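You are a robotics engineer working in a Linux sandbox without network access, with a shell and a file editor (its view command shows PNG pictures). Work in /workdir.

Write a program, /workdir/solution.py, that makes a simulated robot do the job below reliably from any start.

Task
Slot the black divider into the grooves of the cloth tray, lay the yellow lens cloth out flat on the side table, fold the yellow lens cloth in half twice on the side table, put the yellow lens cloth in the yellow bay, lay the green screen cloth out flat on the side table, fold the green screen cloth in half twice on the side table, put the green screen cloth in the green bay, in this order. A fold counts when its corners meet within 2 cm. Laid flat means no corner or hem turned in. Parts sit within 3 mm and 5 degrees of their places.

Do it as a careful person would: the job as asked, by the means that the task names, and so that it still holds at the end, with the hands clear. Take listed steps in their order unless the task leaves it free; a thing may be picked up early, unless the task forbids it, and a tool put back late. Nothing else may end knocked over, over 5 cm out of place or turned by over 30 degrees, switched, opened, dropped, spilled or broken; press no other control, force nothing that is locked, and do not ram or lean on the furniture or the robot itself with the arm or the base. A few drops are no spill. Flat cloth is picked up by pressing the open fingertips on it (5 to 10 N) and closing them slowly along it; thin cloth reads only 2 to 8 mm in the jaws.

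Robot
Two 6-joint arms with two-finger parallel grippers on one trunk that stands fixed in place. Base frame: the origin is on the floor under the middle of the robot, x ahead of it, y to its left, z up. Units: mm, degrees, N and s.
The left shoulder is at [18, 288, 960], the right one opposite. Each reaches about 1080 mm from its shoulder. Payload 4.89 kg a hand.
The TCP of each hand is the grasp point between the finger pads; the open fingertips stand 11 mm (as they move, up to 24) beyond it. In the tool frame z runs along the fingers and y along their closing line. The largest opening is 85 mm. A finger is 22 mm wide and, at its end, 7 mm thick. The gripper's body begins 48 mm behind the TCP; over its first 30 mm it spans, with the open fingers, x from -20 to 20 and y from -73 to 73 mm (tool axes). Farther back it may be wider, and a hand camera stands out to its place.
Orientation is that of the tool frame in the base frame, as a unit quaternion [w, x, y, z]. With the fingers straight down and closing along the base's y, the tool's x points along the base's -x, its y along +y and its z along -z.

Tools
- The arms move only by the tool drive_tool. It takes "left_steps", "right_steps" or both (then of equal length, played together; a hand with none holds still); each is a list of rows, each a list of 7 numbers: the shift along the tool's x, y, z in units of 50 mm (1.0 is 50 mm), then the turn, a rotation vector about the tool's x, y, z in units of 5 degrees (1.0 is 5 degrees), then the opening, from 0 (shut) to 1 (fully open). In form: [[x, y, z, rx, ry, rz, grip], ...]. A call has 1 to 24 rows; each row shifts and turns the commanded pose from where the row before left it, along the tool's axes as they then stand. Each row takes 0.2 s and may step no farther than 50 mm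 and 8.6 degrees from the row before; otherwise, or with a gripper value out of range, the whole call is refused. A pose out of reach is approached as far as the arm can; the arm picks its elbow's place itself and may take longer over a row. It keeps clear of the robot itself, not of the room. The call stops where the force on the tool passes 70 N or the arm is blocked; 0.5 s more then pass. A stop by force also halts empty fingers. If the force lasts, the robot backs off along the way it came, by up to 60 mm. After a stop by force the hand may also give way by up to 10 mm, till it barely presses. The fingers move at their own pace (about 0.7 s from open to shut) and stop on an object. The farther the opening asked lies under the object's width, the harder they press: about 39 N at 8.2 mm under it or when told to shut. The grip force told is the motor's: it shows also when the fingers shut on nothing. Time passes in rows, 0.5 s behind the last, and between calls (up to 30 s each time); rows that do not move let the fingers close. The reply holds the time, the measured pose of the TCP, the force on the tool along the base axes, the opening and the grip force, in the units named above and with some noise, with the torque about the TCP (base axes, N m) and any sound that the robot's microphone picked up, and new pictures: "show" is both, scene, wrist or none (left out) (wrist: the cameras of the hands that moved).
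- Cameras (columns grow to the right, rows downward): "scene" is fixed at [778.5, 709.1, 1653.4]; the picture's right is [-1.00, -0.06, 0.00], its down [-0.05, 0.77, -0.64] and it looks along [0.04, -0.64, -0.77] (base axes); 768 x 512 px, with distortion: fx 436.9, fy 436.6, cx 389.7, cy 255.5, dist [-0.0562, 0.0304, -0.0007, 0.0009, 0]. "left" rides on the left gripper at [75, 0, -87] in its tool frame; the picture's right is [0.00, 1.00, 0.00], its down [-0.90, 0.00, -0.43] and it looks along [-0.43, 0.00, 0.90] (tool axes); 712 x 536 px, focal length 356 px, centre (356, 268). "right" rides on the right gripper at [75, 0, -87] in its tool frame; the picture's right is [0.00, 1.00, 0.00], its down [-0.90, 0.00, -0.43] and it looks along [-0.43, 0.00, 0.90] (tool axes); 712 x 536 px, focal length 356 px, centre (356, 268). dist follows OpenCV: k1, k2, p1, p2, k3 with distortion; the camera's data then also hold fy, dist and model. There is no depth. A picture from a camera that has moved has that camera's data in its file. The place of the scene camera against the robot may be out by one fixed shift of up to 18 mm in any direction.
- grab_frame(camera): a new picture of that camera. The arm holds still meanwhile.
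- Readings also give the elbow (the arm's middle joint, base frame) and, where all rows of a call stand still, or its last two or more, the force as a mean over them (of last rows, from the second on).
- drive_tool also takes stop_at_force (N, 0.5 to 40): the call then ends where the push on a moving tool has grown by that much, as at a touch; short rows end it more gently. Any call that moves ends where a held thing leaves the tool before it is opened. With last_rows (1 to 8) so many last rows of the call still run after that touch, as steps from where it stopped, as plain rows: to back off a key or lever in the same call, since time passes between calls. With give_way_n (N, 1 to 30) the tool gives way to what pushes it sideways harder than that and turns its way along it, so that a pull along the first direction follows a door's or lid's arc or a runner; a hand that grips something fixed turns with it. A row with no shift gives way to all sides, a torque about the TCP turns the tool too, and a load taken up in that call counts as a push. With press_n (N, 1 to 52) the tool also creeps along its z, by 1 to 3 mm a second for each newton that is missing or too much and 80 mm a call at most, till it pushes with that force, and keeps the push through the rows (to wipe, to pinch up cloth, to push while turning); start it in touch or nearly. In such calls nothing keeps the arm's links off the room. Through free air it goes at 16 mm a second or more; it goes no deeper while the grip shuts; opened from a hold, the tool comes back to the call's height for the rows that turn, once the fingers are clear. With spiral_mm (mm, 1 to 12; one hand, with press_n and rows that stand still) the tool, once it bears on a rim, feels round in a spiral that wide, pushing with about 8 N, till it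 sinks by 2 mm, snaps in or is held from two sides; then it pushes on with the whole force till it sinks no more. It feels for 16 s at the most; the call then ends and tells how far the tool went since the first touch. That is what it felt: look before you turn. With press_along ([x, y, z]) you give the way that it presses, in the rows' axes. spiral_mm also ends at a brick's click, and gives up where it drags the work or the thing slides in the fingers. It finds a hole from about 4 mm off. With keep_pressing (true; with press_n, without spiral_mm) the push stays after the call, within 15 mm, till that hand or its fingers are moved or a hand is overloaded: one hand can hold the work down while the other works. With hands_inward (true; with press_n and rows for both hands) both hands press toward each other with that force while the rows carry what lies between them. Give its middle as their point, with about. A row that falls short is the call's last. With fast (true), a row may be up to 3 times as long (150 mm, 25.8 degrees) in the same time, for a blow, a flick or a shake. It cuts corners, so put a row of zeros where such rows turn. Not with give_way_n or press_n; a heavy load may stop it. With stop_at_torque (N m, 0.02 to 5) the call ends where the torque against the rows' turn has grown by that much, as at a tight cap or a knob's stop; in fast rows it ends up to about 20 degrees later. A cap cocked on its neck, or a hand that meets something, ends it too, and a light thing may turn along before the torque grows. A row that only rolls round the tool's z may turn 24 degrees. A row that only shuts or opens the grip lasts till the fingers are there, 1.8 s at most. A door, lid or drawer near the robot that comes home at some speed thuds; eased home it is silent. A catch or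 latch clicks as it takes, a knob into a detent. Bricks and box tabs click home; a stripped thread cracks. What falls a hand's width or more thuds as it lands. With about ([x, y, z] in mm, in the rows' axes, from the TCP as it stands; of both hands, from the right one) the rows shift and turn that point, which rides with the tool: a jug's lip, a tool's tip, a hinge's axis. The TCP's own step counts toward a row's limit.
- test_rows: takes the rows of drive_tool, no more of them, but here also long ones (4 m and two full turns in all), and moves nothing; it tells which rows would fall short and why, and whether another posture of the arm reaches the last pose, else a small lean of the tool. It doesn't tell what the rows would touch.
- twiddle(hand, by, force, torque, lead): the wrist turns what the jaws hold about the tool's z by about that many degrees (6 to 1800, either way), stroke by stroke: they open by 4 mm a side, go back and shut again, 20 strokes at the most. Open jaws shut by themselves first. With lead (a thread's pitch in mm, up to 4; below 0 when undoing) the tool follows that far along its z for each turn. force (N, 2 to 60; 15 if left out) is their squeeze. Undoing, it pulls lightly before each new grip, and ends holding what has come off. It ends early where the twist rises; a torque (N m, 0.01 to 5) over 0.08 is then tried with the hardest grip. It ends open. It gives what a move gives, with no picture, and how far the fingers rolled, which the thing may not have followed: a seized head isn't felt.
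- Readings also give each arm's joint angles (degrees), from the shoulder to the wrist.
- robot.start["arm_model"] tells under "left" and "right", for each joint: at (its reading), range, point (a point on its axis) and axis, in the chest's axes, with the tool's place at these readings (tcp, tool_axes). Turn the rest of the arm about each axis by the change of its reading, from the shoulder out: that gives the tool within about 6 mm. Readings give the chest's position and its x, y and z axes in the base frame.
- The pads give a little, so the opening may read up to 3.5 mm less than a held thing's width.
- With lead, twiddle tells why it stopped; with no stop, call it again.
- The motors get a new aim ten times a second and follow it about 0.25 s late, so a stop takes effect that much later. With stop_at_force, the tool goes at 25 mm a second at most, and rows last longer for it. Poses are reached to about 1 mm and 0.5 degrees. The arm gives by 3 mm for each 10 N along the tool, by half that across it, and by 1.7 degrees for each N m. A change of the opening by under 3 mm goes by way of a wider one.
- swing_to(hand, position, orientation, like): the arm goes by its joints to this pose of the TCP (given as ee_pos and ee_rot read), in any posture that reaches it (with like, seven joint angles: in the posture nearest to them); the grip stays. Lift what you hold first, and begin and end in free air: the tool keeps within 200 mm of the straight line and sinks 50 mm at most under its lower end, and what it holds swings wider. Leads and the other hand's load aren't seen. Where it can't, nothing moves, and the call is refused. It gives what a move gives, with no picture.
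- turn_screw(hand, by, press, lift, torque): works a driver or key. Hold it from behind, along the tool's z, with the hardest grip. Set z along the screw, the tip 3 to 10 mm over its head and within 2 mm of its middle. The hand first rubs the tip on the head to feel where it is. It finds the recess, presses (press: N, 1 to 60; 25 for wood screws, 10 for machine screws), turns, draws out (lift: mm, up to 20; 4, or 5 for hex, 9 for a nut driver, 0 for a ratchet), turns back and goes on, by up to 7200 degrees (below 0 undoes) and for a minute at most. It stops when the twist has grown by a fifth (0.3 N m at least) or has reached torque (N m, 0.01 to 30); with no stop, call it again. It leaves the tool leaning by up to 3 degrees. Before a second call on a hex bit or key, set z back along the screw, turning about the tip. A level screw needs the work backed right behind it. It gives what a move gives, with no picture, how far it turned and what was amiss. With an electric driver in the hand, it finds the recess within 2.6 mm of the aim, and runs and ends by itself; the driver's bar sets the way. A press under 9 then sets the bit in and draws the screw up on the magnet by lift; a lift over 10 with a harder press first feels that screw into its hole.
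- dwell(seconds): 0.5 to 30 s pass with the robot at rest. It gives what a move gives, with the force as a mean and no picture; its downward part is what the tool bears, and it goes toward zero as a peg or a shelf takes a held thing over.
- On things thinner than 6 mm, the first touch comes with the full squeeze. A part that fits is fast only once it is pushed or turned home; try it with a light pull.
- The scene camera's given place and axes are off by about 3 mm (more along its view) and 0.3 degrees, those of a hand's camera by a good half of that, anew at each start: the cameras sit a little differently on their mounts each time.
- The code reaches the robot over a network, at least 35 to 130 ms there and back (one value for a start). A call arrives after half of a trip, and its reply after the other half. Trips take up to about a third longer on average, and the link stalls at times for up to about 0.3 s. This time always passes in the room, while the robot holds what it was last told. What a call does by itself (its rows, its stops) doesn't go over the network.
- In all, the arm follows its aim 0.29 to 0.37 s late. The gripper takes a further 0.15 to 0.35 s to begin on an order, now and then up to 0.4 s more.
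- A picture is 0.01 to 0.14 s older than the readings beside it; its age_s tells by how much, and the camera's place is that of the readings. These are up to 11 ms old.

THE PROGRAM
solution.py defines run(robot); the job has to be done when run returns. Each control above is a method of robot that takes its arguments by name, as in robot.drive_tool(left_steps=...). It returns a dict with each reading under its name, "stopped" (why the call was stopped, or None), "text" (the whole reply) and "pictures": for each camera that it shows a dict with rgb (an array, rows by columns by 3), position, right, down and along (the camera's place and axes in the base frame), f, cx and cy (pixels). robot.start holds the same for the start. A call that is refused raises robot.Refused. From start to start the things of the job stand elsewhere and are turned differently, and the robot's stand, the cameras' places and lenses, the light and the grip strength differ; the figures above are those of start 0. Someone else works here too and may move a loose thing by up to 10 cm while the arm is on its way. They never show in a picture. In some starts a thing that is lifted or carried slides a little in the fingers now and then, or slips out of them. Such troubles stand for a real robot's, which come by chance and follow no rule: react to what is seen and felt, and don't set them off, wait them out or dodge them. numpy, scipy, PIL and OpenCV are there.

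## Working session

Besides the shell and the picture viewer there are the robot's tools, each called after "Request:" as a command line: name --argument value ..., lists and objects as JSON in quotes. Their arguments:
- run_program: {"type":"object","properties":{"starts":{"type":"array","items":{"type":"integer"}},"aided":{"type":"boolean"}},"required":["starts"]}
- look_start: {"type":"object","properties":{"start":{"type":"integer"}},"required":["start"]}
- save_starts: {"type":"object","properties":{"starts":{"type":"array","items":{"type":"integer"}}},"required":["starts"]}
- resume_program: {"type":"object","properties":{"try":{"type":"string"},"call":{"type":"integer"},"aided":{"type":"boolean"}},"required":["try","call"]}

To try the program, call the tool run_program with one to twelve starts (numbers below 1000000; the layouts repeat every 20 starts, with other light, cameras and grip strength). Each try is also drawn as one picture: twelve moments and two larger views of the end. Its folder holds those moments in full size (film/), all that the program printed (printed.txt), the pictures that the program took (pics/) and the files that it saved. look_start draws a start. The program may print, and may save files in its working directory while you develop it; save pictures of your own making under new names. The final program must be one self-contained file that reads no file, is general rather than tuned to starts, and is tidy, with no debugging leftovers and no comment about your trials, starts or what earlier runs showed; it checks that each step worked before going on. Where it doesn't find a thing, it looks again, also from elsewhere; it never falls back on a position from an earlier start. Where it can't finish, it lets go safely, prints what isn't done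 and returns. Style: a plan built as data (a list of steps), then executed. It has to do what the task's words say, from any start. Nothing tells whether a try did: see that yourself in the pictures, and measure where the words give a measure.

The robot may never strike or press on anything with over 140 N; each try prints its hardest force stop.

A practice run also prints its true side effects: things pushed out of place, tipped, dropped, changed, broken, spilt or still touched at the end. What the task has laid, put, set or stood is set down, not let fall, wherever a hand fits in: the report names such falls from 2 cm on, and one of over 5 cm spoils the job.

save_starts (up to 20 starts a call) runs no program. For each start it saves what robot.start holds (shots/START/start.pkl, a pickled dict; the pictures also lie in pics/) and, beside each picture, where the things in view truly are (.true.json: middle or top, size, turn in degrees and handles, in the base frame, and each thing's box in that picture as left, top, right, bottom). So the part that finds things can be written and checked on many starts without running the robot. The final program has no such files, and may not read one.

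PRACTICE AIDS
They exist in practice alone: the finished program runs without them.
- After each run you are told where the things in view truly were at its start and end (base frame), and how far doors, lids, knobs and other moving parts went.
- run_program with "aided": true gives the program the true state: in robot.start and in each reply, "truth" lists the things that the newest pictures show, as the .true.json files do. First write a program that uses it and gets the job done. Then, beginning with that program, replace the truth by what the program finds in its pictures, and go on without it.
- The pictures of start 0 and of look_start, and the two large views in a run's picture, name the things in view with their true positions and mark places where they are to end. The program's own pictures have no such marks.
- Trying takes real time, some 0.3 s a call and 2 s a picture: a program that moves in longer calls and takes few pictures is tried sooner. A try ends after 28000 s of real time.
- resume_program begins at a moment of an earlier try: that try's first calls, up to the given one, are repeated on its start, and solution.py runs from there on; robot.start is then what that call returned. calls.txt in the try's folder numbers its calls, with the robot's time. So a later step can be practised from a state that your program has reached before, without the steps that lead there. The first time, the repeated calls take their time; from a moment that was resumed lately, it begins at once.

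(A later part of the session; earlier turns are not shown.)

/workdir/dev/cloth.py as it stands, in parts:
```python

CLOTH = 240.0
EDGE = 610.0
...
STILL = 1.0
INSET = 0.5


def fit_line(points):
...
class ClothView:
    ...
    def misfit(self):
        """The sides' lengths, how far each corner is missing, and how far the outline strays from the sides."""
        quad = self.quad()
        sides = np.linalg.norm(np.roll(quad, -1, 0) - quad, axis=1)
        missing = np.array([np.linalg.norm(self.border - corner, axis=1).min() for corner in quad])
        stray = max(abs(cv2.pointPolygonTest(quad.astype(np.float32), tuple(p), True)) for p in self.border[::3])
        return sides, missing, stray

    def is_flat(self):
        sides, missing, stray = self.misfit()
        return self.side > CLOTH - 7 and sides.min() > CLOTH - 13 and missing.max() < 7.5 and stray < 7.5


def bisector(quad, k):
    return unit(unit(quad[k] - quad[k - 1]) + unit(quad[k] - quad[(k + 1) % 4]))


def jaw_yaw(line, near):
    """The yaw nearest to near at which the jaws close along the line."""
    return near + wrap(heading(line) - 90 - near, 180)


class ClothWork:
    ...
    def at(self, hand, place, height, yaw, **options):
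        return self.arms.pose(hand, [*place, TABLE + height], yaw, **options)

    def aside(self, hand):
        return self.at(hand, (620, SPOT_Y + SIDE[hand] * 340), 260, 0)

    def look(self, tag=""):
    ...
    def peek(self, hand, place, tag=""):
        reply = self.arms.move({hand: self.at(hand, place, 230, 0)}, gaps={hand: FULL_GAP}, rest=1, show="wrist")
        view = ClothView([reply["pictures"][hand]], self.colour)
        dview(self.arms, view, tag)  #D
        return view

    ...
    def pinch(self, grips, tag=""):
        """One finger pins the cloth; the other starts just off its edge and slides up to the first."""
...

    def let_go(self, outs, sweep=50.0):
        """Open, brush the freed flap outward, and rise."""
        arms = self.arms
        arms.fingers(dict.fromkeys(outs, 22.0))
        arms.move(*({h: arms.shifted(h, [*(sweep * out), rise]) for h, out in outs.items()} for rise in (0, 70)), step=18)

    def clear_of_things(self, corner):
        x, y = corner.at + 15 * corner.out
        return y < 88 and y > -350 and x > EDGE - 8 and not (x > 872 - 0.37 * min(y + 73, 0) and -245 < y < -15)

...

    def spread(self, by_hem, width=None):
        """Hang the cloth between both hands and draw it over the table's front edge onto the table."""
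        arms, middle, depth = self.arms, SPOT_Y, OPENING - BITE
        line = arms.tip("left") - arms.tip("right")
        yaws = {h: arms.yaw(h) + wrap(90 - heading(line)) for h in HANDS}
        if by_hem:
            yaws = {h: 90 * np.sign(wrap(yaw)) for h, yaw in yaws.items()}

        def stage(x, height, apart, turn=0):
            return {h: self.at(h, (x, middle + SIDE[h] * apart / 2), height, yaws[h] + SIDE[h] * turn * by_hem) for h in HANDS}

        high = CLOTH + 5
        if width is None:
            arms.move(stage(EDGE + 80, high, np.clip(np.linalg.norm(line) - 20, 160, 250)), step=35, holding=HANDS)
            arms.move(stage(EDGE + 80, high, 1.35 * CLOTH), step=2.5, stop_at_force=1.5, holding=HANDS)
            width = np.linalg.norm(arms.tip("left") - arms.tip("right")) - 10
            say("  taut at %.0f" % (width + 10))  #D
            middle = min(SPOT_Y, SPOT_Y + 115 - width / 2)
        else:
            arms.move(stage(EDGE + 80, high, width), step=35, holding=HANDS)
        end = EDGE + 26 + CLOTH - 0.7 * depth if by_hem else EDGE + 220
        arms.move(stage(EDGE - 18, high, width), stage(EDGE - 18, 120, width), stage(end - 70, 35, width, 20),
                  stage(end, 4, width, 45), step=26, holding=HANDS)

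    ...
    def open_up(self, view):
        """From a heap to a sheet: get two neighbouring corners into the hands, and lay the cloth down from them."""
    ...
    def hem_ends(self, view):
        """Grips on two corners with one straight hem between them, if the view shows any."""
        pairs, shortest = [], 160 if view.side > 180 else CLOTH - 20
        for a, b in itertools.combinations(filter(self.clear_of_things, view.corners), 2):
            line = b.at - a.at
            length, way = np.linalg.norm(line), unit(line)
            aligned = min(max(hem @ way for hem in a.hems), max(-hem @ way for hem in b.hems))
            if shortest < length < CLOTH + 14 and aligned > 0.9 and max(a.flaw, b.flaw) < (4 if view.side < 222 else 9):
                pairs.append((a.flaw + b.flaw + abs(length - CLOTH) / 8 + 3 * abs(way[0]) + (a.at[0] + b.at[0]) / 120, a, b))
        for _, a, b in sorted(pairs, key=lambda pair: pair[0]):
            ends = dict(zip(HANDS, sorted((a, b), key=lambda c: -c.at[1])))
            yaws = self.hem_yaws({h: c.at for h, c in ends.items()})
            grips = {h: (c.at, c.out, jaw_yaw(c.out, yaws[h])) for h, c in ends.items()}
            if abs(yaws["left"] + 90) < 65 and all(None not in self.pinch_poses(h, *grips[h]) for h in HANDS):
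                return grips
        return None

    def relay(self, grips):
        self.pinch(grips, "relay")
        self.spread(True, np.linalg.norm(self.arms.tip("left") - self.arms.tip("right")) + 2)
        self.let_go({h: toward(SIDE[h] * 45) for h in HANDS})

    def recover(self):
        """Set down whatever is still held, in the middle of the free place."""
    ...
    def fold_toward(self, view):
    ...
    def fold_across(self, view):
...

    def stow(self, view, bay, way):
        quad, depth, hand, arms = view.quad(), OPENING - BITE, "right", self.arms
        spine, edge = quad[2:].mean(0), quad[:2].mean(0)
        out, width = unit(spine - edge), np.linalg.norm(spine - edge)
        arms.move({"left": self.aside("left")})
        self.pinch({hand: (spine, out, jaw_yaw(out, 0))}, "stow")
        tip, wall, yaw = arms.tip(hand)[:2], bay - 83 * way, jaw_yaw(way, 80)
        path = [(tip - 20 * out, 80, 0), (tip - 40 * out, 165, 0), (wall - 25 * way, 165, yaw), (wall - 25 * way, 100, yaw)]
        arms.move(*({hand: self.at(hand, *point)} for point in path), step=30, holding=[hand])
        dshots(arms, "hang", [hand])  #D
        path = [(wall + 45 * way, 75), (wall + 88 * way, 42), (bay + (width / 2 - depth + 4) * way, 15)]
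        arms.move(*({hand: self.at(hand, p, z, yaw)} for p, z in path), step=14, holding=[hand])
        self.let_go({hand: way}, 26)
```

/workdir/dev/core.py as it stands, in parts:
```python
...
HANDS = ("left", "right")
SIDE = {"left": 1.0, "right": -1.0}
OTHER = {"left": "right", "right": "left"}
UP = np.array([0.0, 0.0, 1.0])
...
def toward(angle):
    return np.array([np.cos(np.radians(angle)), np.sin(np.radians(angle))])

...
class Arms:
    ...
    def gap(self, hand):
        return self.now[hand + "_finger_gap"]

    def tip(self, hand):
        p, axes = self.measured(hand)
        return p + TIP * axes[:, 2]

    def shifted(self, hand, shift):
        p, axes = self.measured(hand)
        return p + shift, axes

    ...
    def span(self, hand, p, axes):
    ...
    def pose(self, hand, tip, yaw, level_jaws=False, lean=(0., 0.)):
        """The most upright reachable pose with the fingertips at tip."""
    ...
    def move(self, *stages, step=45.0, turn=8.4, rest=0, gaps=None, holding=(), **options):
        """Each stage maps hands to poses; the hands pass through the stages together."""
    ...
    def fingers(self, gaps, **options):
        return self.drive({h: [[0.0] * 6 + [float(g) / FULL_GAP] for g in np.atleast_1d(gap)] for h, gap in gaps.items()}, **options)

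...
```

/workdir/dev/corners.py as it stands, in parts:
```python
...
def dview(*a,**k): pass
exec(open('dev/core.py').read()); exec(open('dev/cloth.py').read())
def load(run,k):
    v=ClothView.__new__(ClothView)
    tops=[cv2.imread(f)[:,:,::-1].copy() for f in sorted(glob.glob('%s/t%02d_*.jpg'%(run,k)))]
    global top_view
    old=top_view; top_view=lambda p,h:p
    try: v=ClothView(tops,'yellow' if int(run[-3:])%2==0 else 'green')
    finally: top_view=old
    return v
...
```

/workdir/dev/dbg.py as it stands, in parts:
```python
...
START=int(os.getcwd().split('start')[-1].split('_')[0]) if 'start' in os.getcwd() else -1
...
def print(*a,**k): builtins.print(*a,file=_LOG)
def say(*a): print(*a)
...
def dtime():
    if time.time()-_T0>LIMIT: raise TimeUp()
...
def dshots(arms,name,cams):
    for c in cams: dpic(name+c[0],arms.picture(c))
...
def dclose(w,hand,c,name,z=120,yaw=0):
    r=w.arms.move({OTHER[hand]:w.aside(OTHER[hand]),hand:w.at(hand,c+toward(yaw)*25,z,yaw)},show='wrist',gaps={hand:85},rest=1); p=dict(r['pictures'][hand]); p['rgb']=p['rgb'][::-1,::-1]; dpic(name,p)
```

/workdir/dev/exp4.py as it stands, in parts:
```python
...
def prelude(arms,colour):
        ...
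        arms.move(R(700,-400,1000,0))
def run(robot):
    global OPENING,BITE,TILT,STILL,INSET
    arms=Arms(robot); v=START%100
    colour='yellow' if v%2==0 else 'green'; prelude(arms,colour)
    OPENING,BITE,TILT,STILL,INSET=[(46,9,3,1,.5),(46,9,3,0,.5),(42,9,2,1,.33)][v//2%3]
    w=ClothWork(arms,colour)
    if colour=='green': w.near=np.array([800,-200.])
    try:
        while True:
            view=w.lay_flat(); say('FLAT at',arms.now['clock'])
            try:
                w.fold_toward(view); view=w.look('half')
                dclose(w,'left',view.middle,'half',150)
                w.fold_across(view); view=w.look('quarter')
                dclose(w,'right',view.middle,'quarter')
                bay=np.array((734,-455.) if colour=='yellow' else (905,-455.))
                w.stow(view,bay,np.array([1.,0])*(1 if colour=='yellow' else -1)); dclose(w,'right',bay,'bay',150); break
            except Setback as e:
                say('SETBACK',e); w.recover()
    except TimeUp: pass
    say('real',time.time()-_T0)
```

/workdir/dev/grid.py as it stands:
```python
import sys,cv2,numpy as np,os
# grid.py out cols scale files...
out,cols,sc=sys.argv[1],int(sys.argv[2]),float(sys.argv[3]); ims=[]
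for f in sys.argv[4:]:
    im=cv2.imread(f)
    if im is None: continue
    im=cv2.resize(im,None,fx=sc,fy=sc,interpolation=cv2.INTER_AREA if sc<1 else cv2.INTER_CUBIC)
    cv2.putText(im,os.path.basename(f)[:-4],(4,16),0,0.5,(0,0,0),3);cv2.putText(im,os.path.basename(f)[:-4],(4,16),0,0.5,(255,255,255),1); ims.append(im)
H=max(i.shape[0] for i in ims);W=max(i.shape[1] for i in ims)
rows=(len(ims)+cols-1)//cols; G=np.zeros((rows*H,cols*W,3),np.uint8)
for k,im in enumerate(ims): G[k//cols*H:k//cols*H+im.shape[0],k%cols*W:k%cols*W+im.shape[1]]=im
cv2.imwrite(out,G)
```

```bash
cd /workdir; grep -n "def pinch" -A22 dev/exp2.py dev/exp3.py | cut -c1-220 | head -80; grep -A12 "view d06" runs/010_start300/log.txt | cut -c1-230
```

```text
dev/exp2.py:26:def pinch(arms,spots,op=36,bite=6,force=7,tag=''):
dev/exp2.py-27-    poses={}
dev/exp2.py-28-    for h,(q,n,yaw) in spots.items():
dev/exp2.py-29-        c=q+n*(bite-op/2)
dev/exp2.py-30-        poses[h]=[arms.pose(h,[*c,TABLE+z],yaw,True) for z in (70,4)]
dev/exp2.py-31-        if any(p is None for p in poses[h]): raise Lost('reach')
dev/exp2.py-32-    arms.move({h:p[0] for h,p in poses.items()},{h:p[1] for h,p in poses.items()},gaps={h:op for h in spots})
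dev/exp2.py-33-    arms.fingers({h:[op]*3 for h in spots},press_n=force)
dev/exp2.py-34-    r=arms.fingers({h:[op*.7,op*.4,op*.15,0] for h in spots},press_n=force,show='wrist')
dev/exp2.py-35-    for h in r['pictures']: dpic('pinch'+h[0]+tag,r['pictures'][h])
dev/exp2.py-36-    g0={h:arms.gap(h) for h in spots}
dev/exp2.py-37-    arms.move({h:(arms.measured(h)[0]+[0,0,35],arms.measured(h)[1]) for h in spots},step=10)
dev/exp2.py-38-    say('PINCH',tag,[(h[0],g0[h],arms.gap(h)) for h in spots])
dev/exp2.py-39-    if any(arms.gap(h)<0.6 for h in spots): raise Lost('missed')
dev/exp2.py-40-def stretch_lay(arms,L,xfar=None,yaws=None,known=None):
dev/exp2.py-41-    t={h:arms.tip(h) for h in HANDS}; d=max(np.linalg.norm((t['left']-t['right']))-15,150); d=min(d,L-55) if known is None else known
dev/exp2.py-42-    rot=wrap(90-heading(t['left']-t['right']))
dev/exp2.py-43-    if yaws is None: yaws={h:arms.yaw(h)+rot for h in HANDS}; yaws={h:90+180*np.clip(round((y-90)/180),-1,0) for h,y in yaws.items()}
dev/exp2.py-44-    yc=YC
dev/exp2.py-45-    at=lambda x,z,d:hold(arms,{h:[x,yc+SIDE[h]*d/2,TABLE+z] for h in HANDS},yaws)
dev/exp2.py-46-    carry(arms,HANDS,at(690,L+30,d),step=30)
dev/exp2.py-47-    if known is None:
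dev/exp2.py-48-        r=carry(arms,HANDS,at(690,L+30,1.45*L),step=2.5,stop_at_force=2.0)
--
dev/exp3.py:32:def pinch(arms,spots,op=46,bite=7,force=7,tag=''):
dev/exp3.py-33-    poses={}
dev/exp3.py-34-    for h,(q,n,yaw) in spots.items():
dev/exp3.py-35-        c=q+n*(bite-op/2)
dev/exp3.py-36-        poses[h]=[arms.pose(h,[*c,TABLE+z],yaw,True) for z in (70,4)]
dev/exp3.py-37-        if any(p is None for p in poses[h]): raise Lost('reach')
dev/exp3.py-38-    arms.move({h:p[0] for h,p in poses.items()},{h:p[1] for h,p in poses.items()},gaps={h:op for h in spots})
dev/exp3.py-39-    arms.fingers({h:[op]*3 for h in spots},press_n=force)
dev/exp3.py-40-    r=arms.fingers({h:[op*.7,op*.4,op*.15,0] for h in spots},press_n=force,show='wrist')
dev/exp3.py-41-    for h in r['pictures']: dpic('pinch'+h[0]+tag,r['pictures'][h])
dev/exp3.py-42-    g0={h:arms.gap(h) for h in spots}
dev/exp3.py-43-    arms.move({h:(arms.measured(h)[0]+[0,0,15],arms.measured(h)[1]) for h in spots},step=8)
dev/exp3.py-44-    say('PINCH',tag,[(h[0],g0[h],arms.gap(h)) for h in spots])
dev/exp3.py-45-    if any(arms.gap(h)<0.6 for h in spots): raise Lost('missed')
dev/exp3.py-46-def arc(arms,start,end,yaw0,yaw1,peak,last=6,n=8):
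dev/exp3.py-47-    st=[]
dev/exp3.py-48-    for t in np.linspace(0,1,n+1)[1:]:
dev/exp3.py-49-        z=last+(peak-last)*np.sin(np.pi*t)**0.8 if t<1 else last
dev/exp3.py-50-        st.append(hold(arms,{h:[*(start[h]+(end[h]-start[h])*t),TABLE+z] for h in start},{h:yaw0[h]+(yaw1[h]-yaw0[h])*t for h in start}))
dev/exp3.py-51-    return st
dev/exp3.py-52-def leave(arms,outs,op=30,sweep=15):
dev/exp3.py-53-    arms.fingers({h:[op] for h in outs})
dev/exp3.py-54-    st=[{h:(arms.measured(h)[0]+[*(outs[h]*sweep),z],arms.measured(h)[1]) for h in outs} for z in (2,70)]
  view d06 look side 241 sides [242, 239, 245, 242] miss [4.7, 2.8, 10.0, 5.3] stray 7.1
     C [([873, -162], 'f0.0 a92 b2.2 c0.7', [100, 60]), ([633, -153], 'f0.2 a97 b1.7 c0.8', [240, 240]), ([641, 83], 'f0.2 a98 b1.1 c0.7', [240, 235]), ([876, 64], 'f5.3 a108 b5.3 c2.5', [25, 25])]
     T yellow [[636.0, 86.0, 741.0], [628.0, -153.0, 741.0], [867.0, -161.0, 753.0], [863.0, 74.0, 749.0]] 760.0
#54 drive 3.7s clk 150.5 L[10] [868, 57, 770] e3 F[-0.7, 1.1, 0.4] g46.4 R[10] [862, -153, 768] e2 F[0.3, -0.6, 0.0] g46.5
#55 drive 3.3s clk 151.9 L[3] [868, 57, 763] e6 F[-1.0, 0.7, 3.0] g46.4 R[3] [862, -153, 762] e6 F[-0.4, -0.7, 5.2] g46.9
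#56 drive 12.3s clk 155.0 L[12] [851, 44, 765] e21 F[0.6, 0.4, 5.7] g2.7 R[12] [845, -137, 765] e24 F[1.0, -1.7, 6.9] g2.0
#57 drive 6.2s clk 156.4 L[3] [849, 42, 782] e4 F[-0.1, -0.2, -0.5] g2.7 R[3] [843, -136, 781] e5 F[0.1, 0.0, 0.0] g2.0
PINCH relay [('l', 2.7, 2.7), ('r', 2.0, 2.0)]
#58 drive 11.9s clk 159.0 L[9] [690, 45, 1009] e1 F[-0.9, -0.5, -0.7] g2.7 R[9] [689, -136, 1011] e3 F[0.1, 0.0, -0.3] g2.0
#59 drive 20.6s clk 164.0 L[21] [852, 47, 769] e4 F[-0.8, 0.7, 0.0] g2.7 R[21] [852, -134, 768] e1 F[-0.7, 0.2, 0.1] g2.0
#60 drive 6.1s clk 165.6 L[1] [852, 47, 769] e4 F[0.3, 0.0, 0.4] g22.1 R[1] [852, -134, 768] e1 F[0.4, -0.2, 0.0] g22.1
#61 drive 5.8s clk 167.9 L[8] [887, 81, 837] e3 F[0.6, 0.6, 0.6] g22.1 R[8] [888, -170, 837] e1 F[-0.1, 0.5, 0.9] g22.1
#62 drive 5.4s clk 170.5 L[9] [748, 63, 1078] e5 F[-0.6, 0.0, 0.4] g85.3 R[9] [749, -156, 1074] e2 F[0.3, 0.2, -0.3] g85.1
```

```bash
cd /workdir; cp dev/cloth.py dev/cloth_010.py; python - <<'EOF'
s=open('dev/cloth.py').read()
s=s.replace("CLOTH = 240.0","CLOTH = 242.0").replace("INSET = 0.5\n","INSET = 0.5\nOVERHANG, SCOOP = 28.0, 52.0\n")
old=s[s.index("    def let_go(self"):s.index("    def clear_of_things")]
new='''    def let_go(self, outs, sweep=50.0, press=None):
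        """Open, brush the freed flap outward, and rise."""
        arms = self.arms
        arms.fingers(dict.fromkeys(outs, 22.0))
        if press:
            arms.fingers(dict.fromkeys(outs, [22.0] * 2), press_n=press)
            arms.move({h: arms.shifted(h, [*(sweep * out), 0]) for h, out in outs.items()}, step=8, press_n=press)
            sweep = 0.0
        arms.move(*({h: arms.shifted(h, [*(sweep * out), rise]) for h, out in outs.items()} for rise in (0, 70)), step=18)

    def smooth(self, view, k):
        """Hold the cloth down with one hand and stroke a corner outward with the other."""
        arms, quad = self.arms, view.quad()
        out, hand = bisector(quad, k), "left" if k >= 2 else "right"
        places = {hand: quad[k] - 62 * out, OTHER[hand]: quad[k] - 225 * out}
        yaws = {hand: jaw_yaw(out, -SIDE[hand] * (45 if k in (1, 2) else 135)), OTHER[hand]: SIDE[hand] * 90}
        arms.move(*({h: self.at(h, places[h], height, yaws[h]) for h in HANDS} for height in (60, 4)), gaps=dict.fromkeys(HANDS, 0.0))
        arms.fingers({OTHER[hand]: [0.0] * 3}, press_n=12, keep_pressing=True)
        arms.fingers({hand: [0.0] * 2}, press_n=3)
        arms.move({hand: arms.shifted(hand, [*(72 * out), 0])}, step=7, press_n=3)
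        arms.move({h: arms.shifted(h, 60 * UP) for h in HANDS}, step=25)

'''
s=s.replace(old,new)
s=s.replace('''    def relay(self, grips):
        self.pinch(grips, "relay")
        self.spread(True, np.linalg.norm(self.arms.tip("left") - self.arms.tip("right")) + 2)
        self.let_go({h: toward(SIDE[h] * 45) for h in HANDS})
''','''    def relay(self, grips, angle=45, press=None, low=4):
        self.pinch(grips, "relay")
        self.spread(True, np.linalg.norm(self.arms.tip("left") - self.arms.tip("right")) + 2, low)
        self.let_go({h: toward(SIDE[h] * angle) for h in HANDS}, press=press)
''')
s=s.replace("def spread(self, by_hem, width=None):","def spread(self, by_hem, width=None, low=4):").replace("stage(end, 4, width, 45)","stage(end, low, width, 45)")
s=s.replace("3 * abs(way[0]) + (a.at[0] + b.at[0]) / 120","3 * abs(way[0]) + (a.at[0] + b.at[0]) / 70")
old=s[s.index("    def stow(self"):]
new='''    def stow(self, view, bay):
        """Slide the packet a little over the table's edge, clamp all its layers there, and lay it in the bay."""
        arms, quad, hand = self.arms, view.quad(), "right"
        near, far = quad[[0, 3]].mean(0), quad[[1, 2]].mean(0)
        length = np.linalg.norm(far - near)
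        arms.move(*({hand: self.at(hand, far + (24, 0), height, 0), "left": self.aside("left")} for height in (60, 2)), gaps={hand: 56.0})
        arms.fingers({hand: [56.0] * 2}, press_n=3)
        arms.move({hand: arms.shifted(hand, (EDGE - OVERHANG + length + 11 - arms.tip(hand)[0], 0, 0))}, step=8, press_n=3)
        arms.move({hand: arms.shifted(hand, (6, 0, 40))}, step=20)
        view = self.peek(hand, (EDGE + 45, near[1]), "pushed")
        quad = view.quad()
        place, lean = np.array([EDGE + 1, quad[[0, 3], 1].mean()]), (SCOOP, 0)
        back = -np.sin(np.radians(SCOOP)), np.cos(np.radians(SCOOP))
        arms.move(*({hand: self.at(hand, place + (d * back[0], 0), 5 + d * back[1], 90, lean=lean)} for d in (110, 50, 0)), gaps={hand: 72.0})
        dshots(arms, "open", [hand])  #D
        arms.fingers({hand: [50.0, 30.0, 12.0, 0.0]})
        g0 = arms.gap(hand)  #D
        dshots(arms, "clamp", [hand])  #D
        arms.move({hand: self.at(hand, place + (10, 0), 50, 90, lean=lean)},
                  {hand: self.at(hand, place + (40, 0), 150, 90, lean=(30, 0))}, step=20, holding=[hand])
        say("PINCH stow", [("r", g0, arms.gap(hand))])  #D
        free = length - OVERHANG
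        end = bay + (0, free - length / 2)
        def over(back, height):
            return {hand: self.at(hand, end - (0, back), height, 0, lean=(0, -30))}
        arms.move(over(20, 170), step=35, holding=[hand], rest=2)
        dshots(arms, "hang", [hand])  #D
        arms.move(over(50, 112), over(32, 70), over(12, 36), over(0, 11), step=12, holding=[hand])
        dshots(arms, "down", [hand])  #D
        arms.fingers({hand: 20.0})
        arms.move(over(-14, 22), over(-32, 55), over(-40, 110), step=12)
'''
s=s.replace(old,new)
open('dev/cloth.py','w').write(s)

e=open('dev/exp4.py').read()
e=e[:e.index("def run(robot)")]+'''def run(robot):
    global OVERHANG,SCOOP,LIMIT
    LIMIT=1700
    arms=Arms(robot); v=START%100
    colour='yellow' if v%2==0 else 'green'; prelude(arms,colour)
    OVERHANG,SCOOP=[(28,52),(24,60),(32,45)][v//2%3]
    w=ClothWork(arms,colour)
    if colour=='green': w.near=np.array([800,-200.])
    VAR=[dict(),dict(low=0),dict(press=2),dict(press=3,angle=70)]
    n=0; before=0
    try:
        while True:
            dtime()
            try:
                view=w.look()
                if view.side>232 and not view.is_flat():
                    miss=view.misfit()[1]; bad=[k for k in range(4) if miss[k]>7.5]
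                    if 0<len(bad)<3:
                        for k in bad: say('NOTE smooth%d:%.0f'%(k,miss[k])); w.smooth(view,k)
                        view=w.look('smoothed')
                if view.is_flat() and (n>=4 or time.time()-_T0>1150):
                    say('FLAT at',arms.now['clock'])
                    w.fold_toward(view); view=w.look('half')
                    dclose(w,'left',view.middle,'half',150)
                    w.fold_across(view); view=w.look('quarter')
                    dclose(w,'right',view.middle,'quarter')
                    bay=np.array((734,-455.) if colour=='yellow' else (905,-455.))
                    w.stow(view,bay); dclose(w,'right',bay,'bay',150); break
                grips=w.hem_ends(view) if view.side>min(before+5,228) else None
                before=0
                if grips:
                    k=(v+n)%4; n+=view.side>232
                    say('NOTE R%d%s'%(k,'n' if max(g[0][0] for g in grips.values())<720 else 'f'))
                    w.relay(grips,**VAR[k]); before=view.side
                else: w.open_up(view)
            except Setback as e:
                say('SETBACK',e); w.recover()
    except TimeUp: pass
    say('real',time.time()-_T0)
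'''
open('dev/exp5.py','w').write(e)
EOF
cat dev/core.py dev/dbg.py dev/cloth.py dev/exp5.py > solution.py; python -m pyflakes solution.py 2>/dev/null | head; python -c "import ast;ast.parse(open('solution.py').read())"
python - <<'EOF'
import pickle,numpy as np
exec(open('/workdir/dev/core.py').read())
class R: start=pickle.load(open('/workdir/shots/0/start.pkl','rb'))
a=Arms(R)
for lean in (45,52,60):
    p,ax=a.pose('right',[611,-105,745],90,lean=(lean,0)); print(p.round(),ax.round(2).T.tolist(),a.span('right',p,ax))
for x in (734,905):
    p,ax=a.pose('right',[x,-422,751],0,lean=(0,-30)); print(p.round(),ax.round(2).T.tolist(),a.span('right',p,ax))
EOF
```

```text
[ 594. -105.  762.] [[-0.0, -1.0, -0.0], [-0.71, 0.0, -0.71], [0.71, 0.0, -0.71]] 398.7271554574065
[ 592. -105.  760.] [[-0.0, -1.0, -0.0], [-0.62, 0.0, -0.79], [0.79, 0.0, -0.62]] 399.7974747603608
[ 590. -105.  757.] [[-0.0, -1.0, -0.0], [-0.5, 0.0, -0.87], [0.87, 0.0, -0.5]] 409.69978163229865
[ 734. -410.  772.] [[-1.0, 0.0, 0.0], [0.0, 0.87, -0.5], [0.0, -0.5, -0.87]] 573.7985990907164
[ 905. -410.  772.] [[-1.0, 0.0, 0.0], [0.0, 0.87, -0.5], [0.0, -0.5, -0.87]] 744.8302298891568
```

Request:
run_program --starts '[400,401,402,403,404,405,406,407,408,409,410,411]' --aided true

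```text
start 400: the program ran to its end; ended at 486 s after 190 calls; force stops 0; side effects: none; picture: runs/011_start400/film.png
truly, at the start (base frame, mm): black divider middle [698.0, -177.0, 767.0], turned -90.0 degrees; yellow lens cloth middle [875.0, 17.0, 759.0]; side table top [860.0, -35.0, 740.0], turned 0.0 degrees; yellow bay top [734.0, -455.0, 744.0], turned -90.0 degrees; green screen cloth middle [827.0, -300.0, 757.0]; green bay top [905.0, -455.0, 744.0], turned -90.0 degrees; cloth tray middle [820.0, -455.0, 760.0], turned -90.0 degrees; divider stand middle [698.0, -176.0, 747.0], turned -90.0 degrees
truly, at the end (base frame, mm): black divider middle [645.0, 331.0, 767.0], turned -90.0 degrees; yellow lens cloth middle [788.0, -72.0, 745.0]; side table top [860.0, -35.0, 740.0], turned 0.0 degrees; yellow bay top [734.0, -455.0, 744.0], turned -90.0 degrees; green screen cloth middle [829.0, -285.0, 755.0]; green bay top [905.0, -455.0, 744.0], turned -90.0 degrees; new carbon filter middle [986.0, -136.0, 745.0], turned 18.0 degrees; cloth tray middle [820.0, -455.0, 760.0], turned -90.0 degrees; microfibre cloth middle [861.0, 271.0, 743.0]; divider stand middle [648.0, 332.0, 747.0], turned -90.0 degrees

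start 401: the program ran to its end; ended at 483 s after 182 calls; force stops 0; side effects: none; picture: runs/011_start401/film.png
truly, at the start (base frame, mm): black divider middle [661.0, -270.0, 767.0], turned -90.0 degrees; yellow lens cloth middle [875.0, 17.0, 759.0]; side table top [860.0, -35.0, 740.0], turned 0.0 degrees; yellow bay top [734.0, -455.0, 744.0], turned -90.0 degrees; green screen cloth middle [827.0, -300.0, 757.0]; green bay top [905.0, -455.0, 744.0], turned -90.0 degrees; divider stand middle [661.0, -269.0, 747.0], turned -90.0 degrees; cloth tray middle [820.0, -455.0, 760.0], turned -90.0 degrees
truly, at the end (base frame, mm): black divider middle [649.0, 335.0, 767.0], turned -90.0 degrees; yellow lens cloth middle [741.0, -459.0, 762.0]; side table top [860.0, -35.0, 740.0], turned 0.0 degrees; yellow bay top [734.0, -455.0, 744.0], turned -90.0 degrees; green screen cloth middle [752.0, -43.0, 742.0]; green bay top [905.0, -455.0, 744.0], turned -90.0 degrees; new carbon filter middle [982.0, -135.0, 745.0], turned 20.0 degrees; microfibre cloth middle [861.0, 271.0, 743.0]; cloth tray middle [820.0, -455.0, 760.0], turned -90.0 degrees; divider stand middle [647.0, 336.0, 747.0], turned -90.0 degrees

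start 402: the program ran to its end; ended at 514 s after 197 calls; force stops 0; side effects: none; picture: runs/011_start402/film.png
truly, at the start (base frame, mm): black divider middle [659.0, -268.0, 767.0], turned -87.0 degrees; yellow lens cloth middle [875.0, 17.0, 759.0]; side table top [860.0, -35.0, 740.0], turned 0.0 degrees; yellow bay top [734.0, -455.0, 744.0], turned -90.0 degrees; green screen cloth middle [827.0, -300.0, 757.0]; green bay top [905.0, -455.0, 744.0], turned -90.0 degrees; divider stand middle [659.0, -267.0, 747.0], turned -87.0 degrees; microfibre cloth middle [861.0, 271.0, 743.0]; new carbon filter middle [981.0, -136.0, 745.0], turned 20.0 degrees
truly, at the end (base frame, mm): black divider middle [649.0, 327.0, 767.0], turned -90.0 degrees; yellow lens cloth middle [753.0, -44.0, 742.0]; side table top [860.0, -35.0, 740.0], turned 0.0 degrees; yellow bay top [734.0, -455.0, 744.0], turned -90.0 degrees; green screen cloth middle [830.0, -301.0, 756.0]; green bay top [905.0, -455.0, 744.0], turned -90.0 degrees; new carbon filter middle [992.0, -135.0, 745.0], turned 19.0 degrees; microfibre cloth middle [861.0, 271.0, 743.0]; cloth tray middle [820.0, -455.0, 760.0], turned -90.0 degrees; divider stand middle [649.0, 328.0, 747.0], turned -90.0 degrees

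start 403: the program ran to its end; ended at 520 s after 205 calls; force stops 0; side effects: none; picture: runs/011_start403/film.png
truly, at the start (base frame, mm): black divider middle [667.0, -257.0, 767.0], turned -94.0 degrees; yellow lens cloth middle [875.0, 17.0, 759.0]; side table top [860.0, -35.0, 740.0], turned 0.0 degrees; yellow bay top [734.0, -455.0, 744.0], turned -90.0 degrees; green screen cloth middle [827.0, -300.0, 757.0]; green bay top [905.0, -455.0, 744.0], turned -90.0 degrees; cloth tray middle [820.0, -455.0, 760.0], turned -90.0 degrees; divider stand middle [667.0, -256.0, 747.0], turned -94.0 degrees; microfibre cloth middle [861.0, 271.0, 743.0]
truly, at the end (base frame, mm): black divider middle [645.0, 327.0, 767.0], turned -90.0 degrees; yellow lens cloth middle [746.0, -464.0, 766.0]; side table top [860.0, -35.0, 740.0], turned 0.0 degrees; green screen cloth middle [901.0, -432.0, 756.0]; green bay top [907.0, -445.0, 744.0], turned -88.0 degrees; cloth tray middle [821.0, -448.0, 760.0], turned -88.0 degrees; divider stand middle [648.0, 329.0, 747.0], turned -90.0 degrees; microfibre cloth middle [853.0, 238.0, 743.0]; new carbon filter middle [981.0, -136.0, 745.0], turned 20.0 degrees

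start 404: the program ran to its end; ended at 489 s after 187 calls; force stops 0; side effects: none; picture: runs/011_start404/film.png
truly, at the start (base frame, mm): black divider middle [689.0, -163.0, 767.0], turned -108.0 degrees; yellow lens cloth middle [875.0, 17.0, 759.0]; side table top [860.0, -35.0, 740.0], turned 0.0 degrees; yellow bay top [734.0, -455.0, 744.0], turned -90.0 degrees; green screen cloth middle [827.0, -300.0, 757.0]; green bay top [905.0, -455.0, 744.0], turned -90.0 degrees; divider stand middle [689.0, -161.0, 747.0], turned -108.0 degrees; cloth tray middle [820.0, -455.0, 760.0], turned -90.0 degrees
truly, at the end (base frame, mm): black divider middle [649.0, 323.0, 767.0], turned -90.0 degrees; yellow lens cloth middle [760.0, -41.0, 742.0]; side table top [860.0, -35.0, 740.0], turned 0.0 degrees; yellow bay top [734.0, -455.0, 744.0], turned -90.0 degrees; green screen cloth middle [827.0, -299.0, 757.0]; green bay top [905.0, -455.0, 744.0], turned -90.0 degrees; new carbon filter middle [988.0, -137.0, 745.0], turned 18.0 degrees; microfibre cloth middle [861.0, 271.0, 743.0]; cloth tray middle [820.0, -455.0, 760.0], turned -90.0 degrees; divider stand middle [649.0, 325.0, 747.0], turned -90.0 degrees

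start 405: the program ran to its end; ended at 482 s after 190 calls; force stops 0; side effects: none; picture: runs/011_start405/film.png
truly, at the start (base frame, mm): black divider middle [731.0, -179.0, 767.0], turned -122.0 degrees; yellow lens cloth middle [875.0, 17.0, 759.0]; side table top [860.0, -35.0, 740.0], turned 0.0 degrees; yellow bay top [734.0, -455.0, 744.0], turned -90.0 degrees; green screen cloth middle [827.0, -300.0, 757.0]; green bay top [905.0, -455.0, 744.0], turned -90.0 degrees; microfibre cloth middle [861.0, 271.0, 743.0]; divider stand middle [732.0, -178.0, 747.0], turned -122.0 degrees; cloth tray middle [820.0, -455.0, 760.0], turned -90.0 degrees
truly, at the end (base frame, mm): black divider middle [652.0, 329.0, 767.0], turned -90.0 degrees; yellow lens cloth middle [742.0, -460.0, 765.0]; side table top [860.0, -35.0, 740.0], turned 0.0 degrees; yellow bay top [736.0, -451.0, 744.0], turned -88.0 degrees; green screen cloth middle [919.0, -434.0, 755.0]; green bay top [907.0, -446.0, 744.0], turned -88.0 degrees; cloth tray middle [822.0, -448.0, 760.0], turned -88.0 degrees; divider stand middle [649.0, 331.0, 747.0], turned -90.0 degrees; microfibre cloth middle [861.0, 271.0, 743.0]; new carbon filter middle [984.0, -136.0, 745.0], turned 19.0 degrees

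start 406: the program ran to its end; ended at 466 s after 186 calls; force stops 0; side effects: none; picture: runs/011_start406/film.png
truly, at the start (base frame, mm): black divider middle [679.0, -207.0, 767.0], turned -89.0 degrees; yellow lens cloth middle [875.0, 17.0, 759.0]; side table top [860.0, -35.0, 740.0], turned 0.0 degrees; yellow bay top [734.0, -455.0, 744.0], turned -90.0 degrees; green screen cloth middle [827.0, -300.0, 757.0]; green bay top [905.0, -455.0, 744.0], turned -90.0 degrees; divider stand middle [679.0, -205.0, 747.0], turned -89.0 degrees
truly, at the end (base frame, mm): black divider middle [643.0, 328.0, 767.0], turned -90.0 degrees; yellow lens cloth middle [820.0, -81.0, 747.0]; side table top [860.0, -35.0, 740.0], turned 0.0 degrees; yellow bay top [734.0, -455.0, 744.0], turned -90.0 degrees; green screen cloth middle [717.0, -251.0, 747.0]; green bay top [905.0, -455.0, 744.0], turned -90.0 degrees; new carbon filter middle [985.0, -136.0, 745.0], turned 19.0 degrees; microfibre cloth middle [861.0, 271.0, 743.0]; cloth tray middle [820.0, -455.0, 760.0], turned -90.0 degrees; divider stand middle [641.0, 329.0, 747.0], turned -90.0 degrees

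start 407: the program ran to its end; ended at 462 s after 177 calls; force stops 0; side effects: none; picture: runs/011_start407/film.png
truly, at the start (base frame, mm): black divider middle [673.0, -267.0, 767.0], turned -85.0 degrees; yellow lens cloth middle [875.0, 17.0, 759.0]; side table top [860.0, -35.0, 740.0], turned 0.0 degrees; yellow bay top [734.0, -455.0, 744.0], turned -90.0 degrees; green screen cloth middle [827.0, -300.0, 757.0]; green bay top [905.0, -455.0, 744.0], turned -90.0 degrees; divider stand middle [673.0, -266.0, 747.0], turned -85.0 degrees; cloth tray middle [820.0, -455.0, 760.0], turned -90.0 degrees
truly, at the end (base frame, mm): black divider middle [644.0, 329.0, 767.0], turned -90.0 degrees; yellow lens cloth middle [747.0, -464.0, 764.0]; side table top [860.0, -35.0, 740.0], turned 0.0 degrees; yellow bay top [734.0, -455.0, 744.0], turned -90.0 degrees; green screen cloth middle [759.0, -39.0, 742.0]; green bay top [905.0, -455.0, 744.0], turned -90.0 degrees; new carbon filter middle [981.0, -136.0, 745.0], turned 20.0 degrees; microfibre cloth middle [861.0, 271.0, 743.0]; cloth tray middle [820.0, -455.0, 760.0], turned -90.0 degrees; divider stand middle [648.0, 330.0, 747.0], turned -90.0 degrees

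start 408: the program ran to its end; ended at 491 s after 186 calls; force stops 0; side effects: none; picture: runs/011_start408/film.png
truly, at the start (base frame, mm): black divider middle [708.0, -196.0, 767.0], turned -113.0 degrees; yellow lens cloth middle [875.0, 17.0, 759.0]; side table top [860.0, -35.0, 740.0], turned 0.0 degrees; yellow bay top [734.0, -455.0, 744.0], turned -90.0 degrees; green screen cloth middle [827.0, -300.0, 757.0]; green bay top [905.0, -455.0, 744.0], turned -90.0 degrees; microfibre cloth middle [861.0, 271.0, 743.0]; divider stand middle [708.0, -195.0, 747.0], turned -113.0 degrees; cloth tray middle [820.0, -455.0, 760.0], turned -90.0 degrees
truly, at the end (base frame, mm): black divider middle [647.0, 332.0, 767.0], turned -90.0 degrees; yellow lens cloth middle [796.0, -80.0, 745.0]; side table top [860.0, -35.0, 740.0], turned 0.0 degrees; yellow bay top [734.0, -455.0, 744.0], turned -90.0 degrees; green screen cloth middle [834.0, -301.0, 756.0]; green bay top [905.0, -455.0, 744.0], turned -90.0 degrees; microfibre cloth middle [861.0, 271.0, 743.0]; new carbon filter middle [981.0, -135.0, 745.0], turned 20.0 degrees; divider stand middle [647.0, 333.0, 747.0], turned -90.0 degrees; cloth tray middle [820.0, -455.0, 760.0], turned -90.0 degrees

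start 409: the program ran to its end; ended at 509 s after 199 calls; force stops 0; side effects: none; picture: runs/011_start409/film.png
truly, at the start (base frame, mm): black divider middle [724.0, -210.0, 767.0], turned -92.0 degrees; yellow lens cloth middle [875.0, 17.0, 759.0]; side table top [860.0, -35.0, 740.0], turned 0.0 degrees; yellow bay top [734.0, -455.0, 744.0], turned -90.0 degrees; green screen cloth middle [827.0, -300.0, 757.0]; green bay top [905.0, -455.0, 744.0], turned -90.0 degrees; divider stand middle [724.0, -209.0, 747.0], turned -92.0 degrees; cloth tray middle [820.0, -455.0, 760.0], turned -90.0 degrees
truly, at the end (base frame, mm): black divider middle [644.0, 329.0, 767.0], turned -90.0 degrees; yellow lens cloth middle [740.0, -465.0, 764.0]; side table top [860.0, -35.0, 740.0], turned 0.0 degrees; yellow bay top [734.0, -455.0, 744.0], turned -90.0 degrees; green screen cloth middle [772.0, -54.0, 744.0]; green bay top [905.0, -455.0, 744.0], turned -90.0 degrees; new carbon filter middle [981.0, -136.0, 745.0], turned 20.0 degrees; microfibre cloth middle [861.0, 271.0, 743.0]; cloth tray middle [820.0, -455.0, 760.0], turned -90.0 degrees; divider stand middle [648.0, 331.0, 747.0], turned -90.0 degrees

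start 410: the program ran to its end; ended at 520 s after 202 calls; force stops 0; side effects: none; picture: runs/011_start410/film.png
truly, at the start (base frame, mm): black divider middle [709.0, -214.0, 767.0], turned -89.0 degrees; yellow lens cloth middle [875.0, 17.0, 759.0]; side table top [860.0, -35.0, 740.0], turned 0.0 degrees; yellow bay top [734.0, -455.0, 744.0], turned -90.0 degrees; green screen cloth middle [827.0, -300.0, 757.0]; green bay top [905.0, -455.0, 744.0], turned -90.0 degrees; cloth tray middle [820.0, -455.0, 760.0], turned -90.0 degrees; divider stand middle [709.0, -213.0, 747.0], turned -89.0 degrees
truly, at the end (base frame, mm): black divider middle [640.0, 326.0, 767.0], turned -90.0 degrees; yellow lens cloth middle [778.0, -69.0, 743.0]; side table top [860.0, -35.0, 740.0], turned 0.0 degrees; yellow bay top [734.0, -455.0, 744.0], turned -90.0 degrees; green screen cloth middle [827.0, -299.0, 757.0]; green bay top [905.0, -455.0, 744.0], turned -90.0 degrees; new carbon filter middle [993.0, -135.0, 745.0], turned 16.0 degrees; microfibre cloth middle [861.0, 271.0, 743.0]; cloth tray middle [820.0, -455.0, 760.0], turned -90.0 degrees; divider stand middle [642.0, 328.0, 747.0], turned -90.0 degrees

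start 411: the program ran to its end; ended at 516 s after 195 calls; force stops 0; side effects: none; picture: runs/011_start411/film.png
truly, at the start (base frame, mm): black divider middle [666.0, -176.0, 767.0], turned -88.0 degrees; yellow lens cloth middle [875.0, 17.0, 759.0]; side table top [860.0, -35.0, 740.0], turned 0.0 degrees; yellow bay top [734.0, -455.0, 744.0], turned -90.0 degrees; green screen cloth middle [827.0, -300.0, 757.0]; green bay top [905.0, -455.0, 744.0], turned -90.0 degrees; divider stand middle [666.0, -174.0, 747.0], turned -88.0 degrees; microfibre cloth middle [861.0, 271.0, 743.0]
truly, at the end (base frame, mm): black divider middle [647.0, 326.0, 767.0], turned -90.0 degrees; yellow lens cloth middle [744.0, -461.0, 765.0]; side table top [860.0, -35.0, 740.0], turned 0.0 degrees; yellow bay top [734.0, -455.0, 744.0], turned -90.0 degrees; green screen cloth middle [791.0, -17.0, 744.0]; green bay top [905.0, -455.0, 744.0], turned -90.0 degrees; new carbon filter middle [981.0, -136.0, 745.0], turned 20.0 degrees; microfibre cloth middle [861.0, 271.0, 743.0]; cloth tray middle [820.0, -455.0, 760.0], turned -90.0 degrees; divider stand middle [647.0, 328.0, 747.0], turned -90.0 degrees
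```

```bash
cd /workdir; cat > dev/sum.py <<'EOF'
import sys,re,glob
for d in sorted(glob.glob('runs/%s_*'%sys.argv[1])):
    out=[]
    for l in open(d+'/log.txt'):
        l=l.strip()
        if l.startswith('view'):
            p=l.split()
            if p[2].startswith('look'):
                m=re.search(r'miss \[(.*?)\]',l).group(1).split(', ')
                out.append('|%s %s'%(p[1][1:],p[4])+(' '+p[2][4:8] if p[2]!='look' else '')+('['+' '.join('%.0f'%float(x) for x in m)+']' if int(p[4])>225 or p[2]!='look' else ''))
        elif l.startswith('PINCH'):
            g=re.findall(r', ([\d.-]+)\)',l); t=l.split()[1]
            out.append(t[0].upper() if t in('heap','tip','adj','off') and min(map(float,g))>0.7 else '' if t=='relay' else t+'('+','.join(g)+')')
        elif l.startswith('trail'): p=l.split(); out.append('L%s'%(p[2]))
        elif l.startswith(('SETBACK','FLAT','real','NOTE')): out.append(l[:28].replace('SETBACK ','!').replace('NOTE ',''))
    print(d.split('start')[-1],' '.join(o for o in out if o))
EOF
python dev/sum.py 011
```

```text
400 |01 120 H L319 A |03 242[4 9 7 3] smooth1:9 |04 238 smoo[2 11 2 8] R0n !the grip was lost |05 144 H L280 O A |08 242[6 20 4 7] smooth1:21 |09 236 smoo[6 3 7 9] R1n |10 241[4 4 8 7] smooth2:8 |11 236 smoo[8 7 4 4] R2n |12 243[3 7 5 7] H L281 T !no corner hangs out |15 166 H L273 T !no corner hangs out |18 172 H L214 T !no corner hangs out |21 157 H L297 T !no corner hangs out real 1791.085393667221
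401 |01 133 H L224 T A |04 219 H L303 T A |07 239[3 8 14 6] smooth1:8 smooth2:14 |08 230 smoo[10 2 4 5] R1f |09 237[5 1 17 4] smooth2:17 |10 230 smoo[9 4 5 5] H L299 T A |13 237[2 5 6 17] smooth3:17 |14 234 smoo[1 11 3 4] H L261 T A |17 219 H L281 T A real 1828.296634197235
402 |01 118 H L298 T A |04 228[12 12 1 2] H L309 T !no corner hangs out |07 162 H L185 T A |10 175 H L295 O A |13 236[3 19 1 5] smooth1:19 |14 229 smoo[1 24 7 11] R2n |15 238[16 0 6 1] smooth0:16 |16 233 smoo[12 2 8 2] R2n |17 240[2 28 2 3] smooth1:27 |18 232 smoo[6 5 4 5] R3n |19 242[16 1 5 2] smooth0:16 |20 231 smoo[6 4 9 2] R0n |21 237[5 11 24 6] smooth1:11 smooth2:24 |22 229 smoo[10 3 8 3] R0n real 1810.573670387268
403 |01 132 H L194 T !no corner hangs out |04 164 H L241 T A |07 158 H L220 T A |10 159 H L156 !the cloth hangs bunc |12 119 H L159 !the cloth hangs bunc |14 126 H L266 T !no corner hangs out |17 168 R3f |18 236[2 9 1 3] smooth1:9 |19 230 smoo[4 8 2 8] R3n |20 238[0 1 6 1] FLAT at 432.4 fold1(2.1,2.7) |25 169 half[0 2 2 1] fold2(3.0) |29 118 quar[0 0 2 0] stow(3.5) real 1981.7095851898193
404 |01 119 H L298 A |03 171 H L248 T A |06 239[27 1 10 4] smooth0:27 smooth2:10 |07 231 smoo[4 5 15 2] H L306 O A |10 240[2 2 4 5] R0f |11 241[3 15 2 6] smooth1:15 |12 233 smoo[0 9 3 10] R1n |13 241[12 3 10 3] smooth0:12 smooth2:11 |14 202 smoo[12 5 23 6] H L303 O A |17 241[4 4 2 9] smooth3:9 |18 231 smoo[4 7 2 15] H L277 T A real 1789.804387807846
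405 |01 132 H L195 T A |04 206 H L287 T !no corner hangs out |07 175 H L291 O !no corner hangs out |10 190 H L296 O !no corner hangs out |13 189 H L284 T A |16 237[3 7 8 6] smooth2:8 |17 231 smoo[11 6 7 4] R1n |18 238[5 3 3 2] FLAT at 391.2 fold1(1.7,1.9) |23 172 half[5 6 0 2] fold2(8.5) |27 121 quar[4 3 3 0] stow(3.7) real 1744.970534324646
406 |01 121 H L299 T A |04 239[3 12 3 18] smooth1:12 smooth3:19 |05 230 smoo[0 4 1 2] R2n |06 240[3 1 3 4] R2f |07 243[2 1 2 3] R3n |08 242[2 16 11 3] smooth1:16 smooth2:11 |09 234 smoo[10 7 3 3] R0n |10 243[2 4 4 1] H L313 T !the grip was lost |12 173 R1f |13 196 R1n |14 147 H L298 O !no corner hangs out |17 155 H L192 T A real 1855.2858588695526
407 |01 132 H L199 T A |04 194 H L228 T !no corner hangs out |07 175 R3f |08 239[6 2 8 5] smooth2:8 |09 230 smoo[11 1 4 4] H L299 O !no corner hangs out |12 193 H L284 T A |15 201 R3n |16 217 R3n |17 213 H L254 T A real 1744.9263560771942
408 |01 118 H L273 T A |04 187 H L300 T A |07 166 H L185 T !no corner hangs out |10 117 H L219 T !no corner hangs out |13 146 H L227 T A |16 237[1 16 1 15] smooth1:16 smooth3:15 |17 228 smoo[0 1 3 7] R0n |18 236[11 2 8 3] smooth0:11 smooth2:8 |19 228 smoo[7 4 3 0] H L299 T !no corner hangs out real 1967.1224994659424
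409 |01 133 H L201 T A |04 209 H L250 T A |07 157 H L283 T A |10 239[4 5 8 1] smooth2:8 |11 231 smoo[9 7 7 2] R1n |12 238[6 2 1 3] H L300 T A |15 239[3 8 10 4] smooth2:10 |16 233 smoo[8 5 4 1] H L309 tip(0.2) !the grip was lost |18 209 R1f |19 198 H L249 T A real 1843.2054460048676
410 |01 119 H L297 O A |04 240[3 9 11 4] smooth1:9 smooth2:11 |05 236 smoo[7 7 2 3] R2n |06 241[2 7 5 5] R3n |07 241[7 11 2 4] smooth1:11 |08 205 smoo[4 15 1 2] H L297 T A |11 241[2 8 14 4] smooth1:8 smooth2:14 |12 232 smoo[8 3 17 2] H L290 T A |15 236[3 9 3 17] smooth1:9 smooth3:17 |16 191 smoo[7 18 11 26] H L289 T A |19 222 R0n |20 238[2 10 7 4] smooth1:10 |21 233 smoo[3 1 6 11] R0n real 1804.40398311615
411 |01 129 H L217 T A |04 178 H L298 A |06 237[8 13 11 3] H L275 T A |09 238[5 16 2 3] smooth1:16 |10 231 smoo[7 5 4 7] R3n |11 236[1 6 1 4] R3n |12 239[3 12 1 2] smooth1:12 |13 233 smoo[0 10 1 6] R0n |14 238[4 1 9 2] smooth2:9 |15 213 smoo[7 4 7 1] H L282 T A |18 237[3 3 16 3] smooth2:16 |19 226 smoo[7 6 20 3] H L247 T A real 1860.146258354187
```

```bash
cd /workdir; R=runs/011_start; python dev/grid.py dev/g.png 4 0.62 ${R}400/d03* ${R}400/d04* ${R}400/d08* ${R}400/d09* ${R}406/d04* ${R}406/d05* ${R}406/d08* ${R}406/d09* ${R}410/d07* ${R}410/d08* ${R}411/d09* ${R}411/d10* ${R}402/d17* ${R}402/d18* ${R}402/d19* ${R}402/d20*; grep -A16 "NOTE smooth1:9" ${R}400/log.txt | cut -c1-200
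```

```text
NOTE smooth1:9
#25 drive 5.5s clk 69.8 L[14] [716, -15, 768] e2 F[-0.8, 0.1, -0.3] g0.0 R[14] [838, -125, 768] e2 F[0.1, 0.6, 0.4] g0.3
#26 drive 4.6s clk 71.3 L[3] [716, -15, 765] e3 F[-2.5, 1.5, 14.7] g0.0
#27 drive 5.0s clk 72.5 R[2] [837, -125, 766] e3 F[0.5, -0.6, -0.4] g0.3
#28 drive 11.9s clk 75.4 R[11] [890, -170, 766] e3 F[-4.8, 3.5, 3.4] g0.3
#29 drive 5.1s clk 76.9 L[4] [716, -15, 818] e7 F[0.1, 0.3, 0.2] g0.0 R[4] [891, -171, 825] e3 F[0.0, -0.1, -0.1] g0.3
#30 drive 7.8s clk 80.3 L[13] [748, 65, 1074] e2 F[-0.2, 0.4, -0.2] g85.0 R[13] [750, -156, 1074] e1 F[0.0, 0.1, -0.4] g85.2
  view d04 looksmoothed side 238 sides [245, 235, 236, 240] miss [1.8, 11.3, 2.0, 7.8] stray 9.8
     C [([689, -206], 'f0.0 a89 b1.7 c0.7', [190, 245]), ([666, 32], 'f0.0 a94 b1.1 c0.7', [245, 240]), ([908, 28], 'f1.8 a95 b4.0 c1.2', [40, 25]), ([932, -187], 'f3.7 a117 b0.7 c1.0', [140, 30])]
     T yellow [[901.0, 31.0, 753.0], [666.0, 36.0, 741.0], [689.0, -204.0, 741.0], [922.0, -188.0, 741.0]] 756.0
NOTE R0n
#31 drive 5.3s clk 85.3 L[20] [677, 22, 768] e2 F[-0.4, 0.0, -0.5] g46.1 R[20] [698, -198, 768] e1 F[-0.1, -0.1, -0.9] g46.3
#32 drive 3.5s clk 86.6 L[3] [677, 22, 763] e5 F[-0.4, 0.6, 6.7] g46.4 R[3] [698, -198, 763] e5 F[0.0, -0.1, 7.7] g46.8
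#33 drive 12.3s clk 89.8 L[12] [694, 7, 765] e24 F[-0.6, 0.6, 6.4] g2.6 R[12] [714, -182, 765] e23 F[-0.6, -1.6, 7.5] g1.2
#34 drive 5.6s clk 91.1 L[3] [694, 7, 782] e3 F[0.0, -0.5, -0.2] g2.6 R[3] [714, -181, 783] e3 F[0.3, -0.3, -0.4] g1.2
PINCH relay [('l', 2.6, 2.6), ('r', 1.2, 1.2)]
#35 drive 8.2s clk 92.5 L[8] [695, 23, 862] e151 F[1.4, -0.8, -3.0] g2.6 R[8] [708, -167, 863] e152 F[3.1, -2.4, -3.3] g0.4 STOP row 5 (right hand): the held thing left the tool;
```

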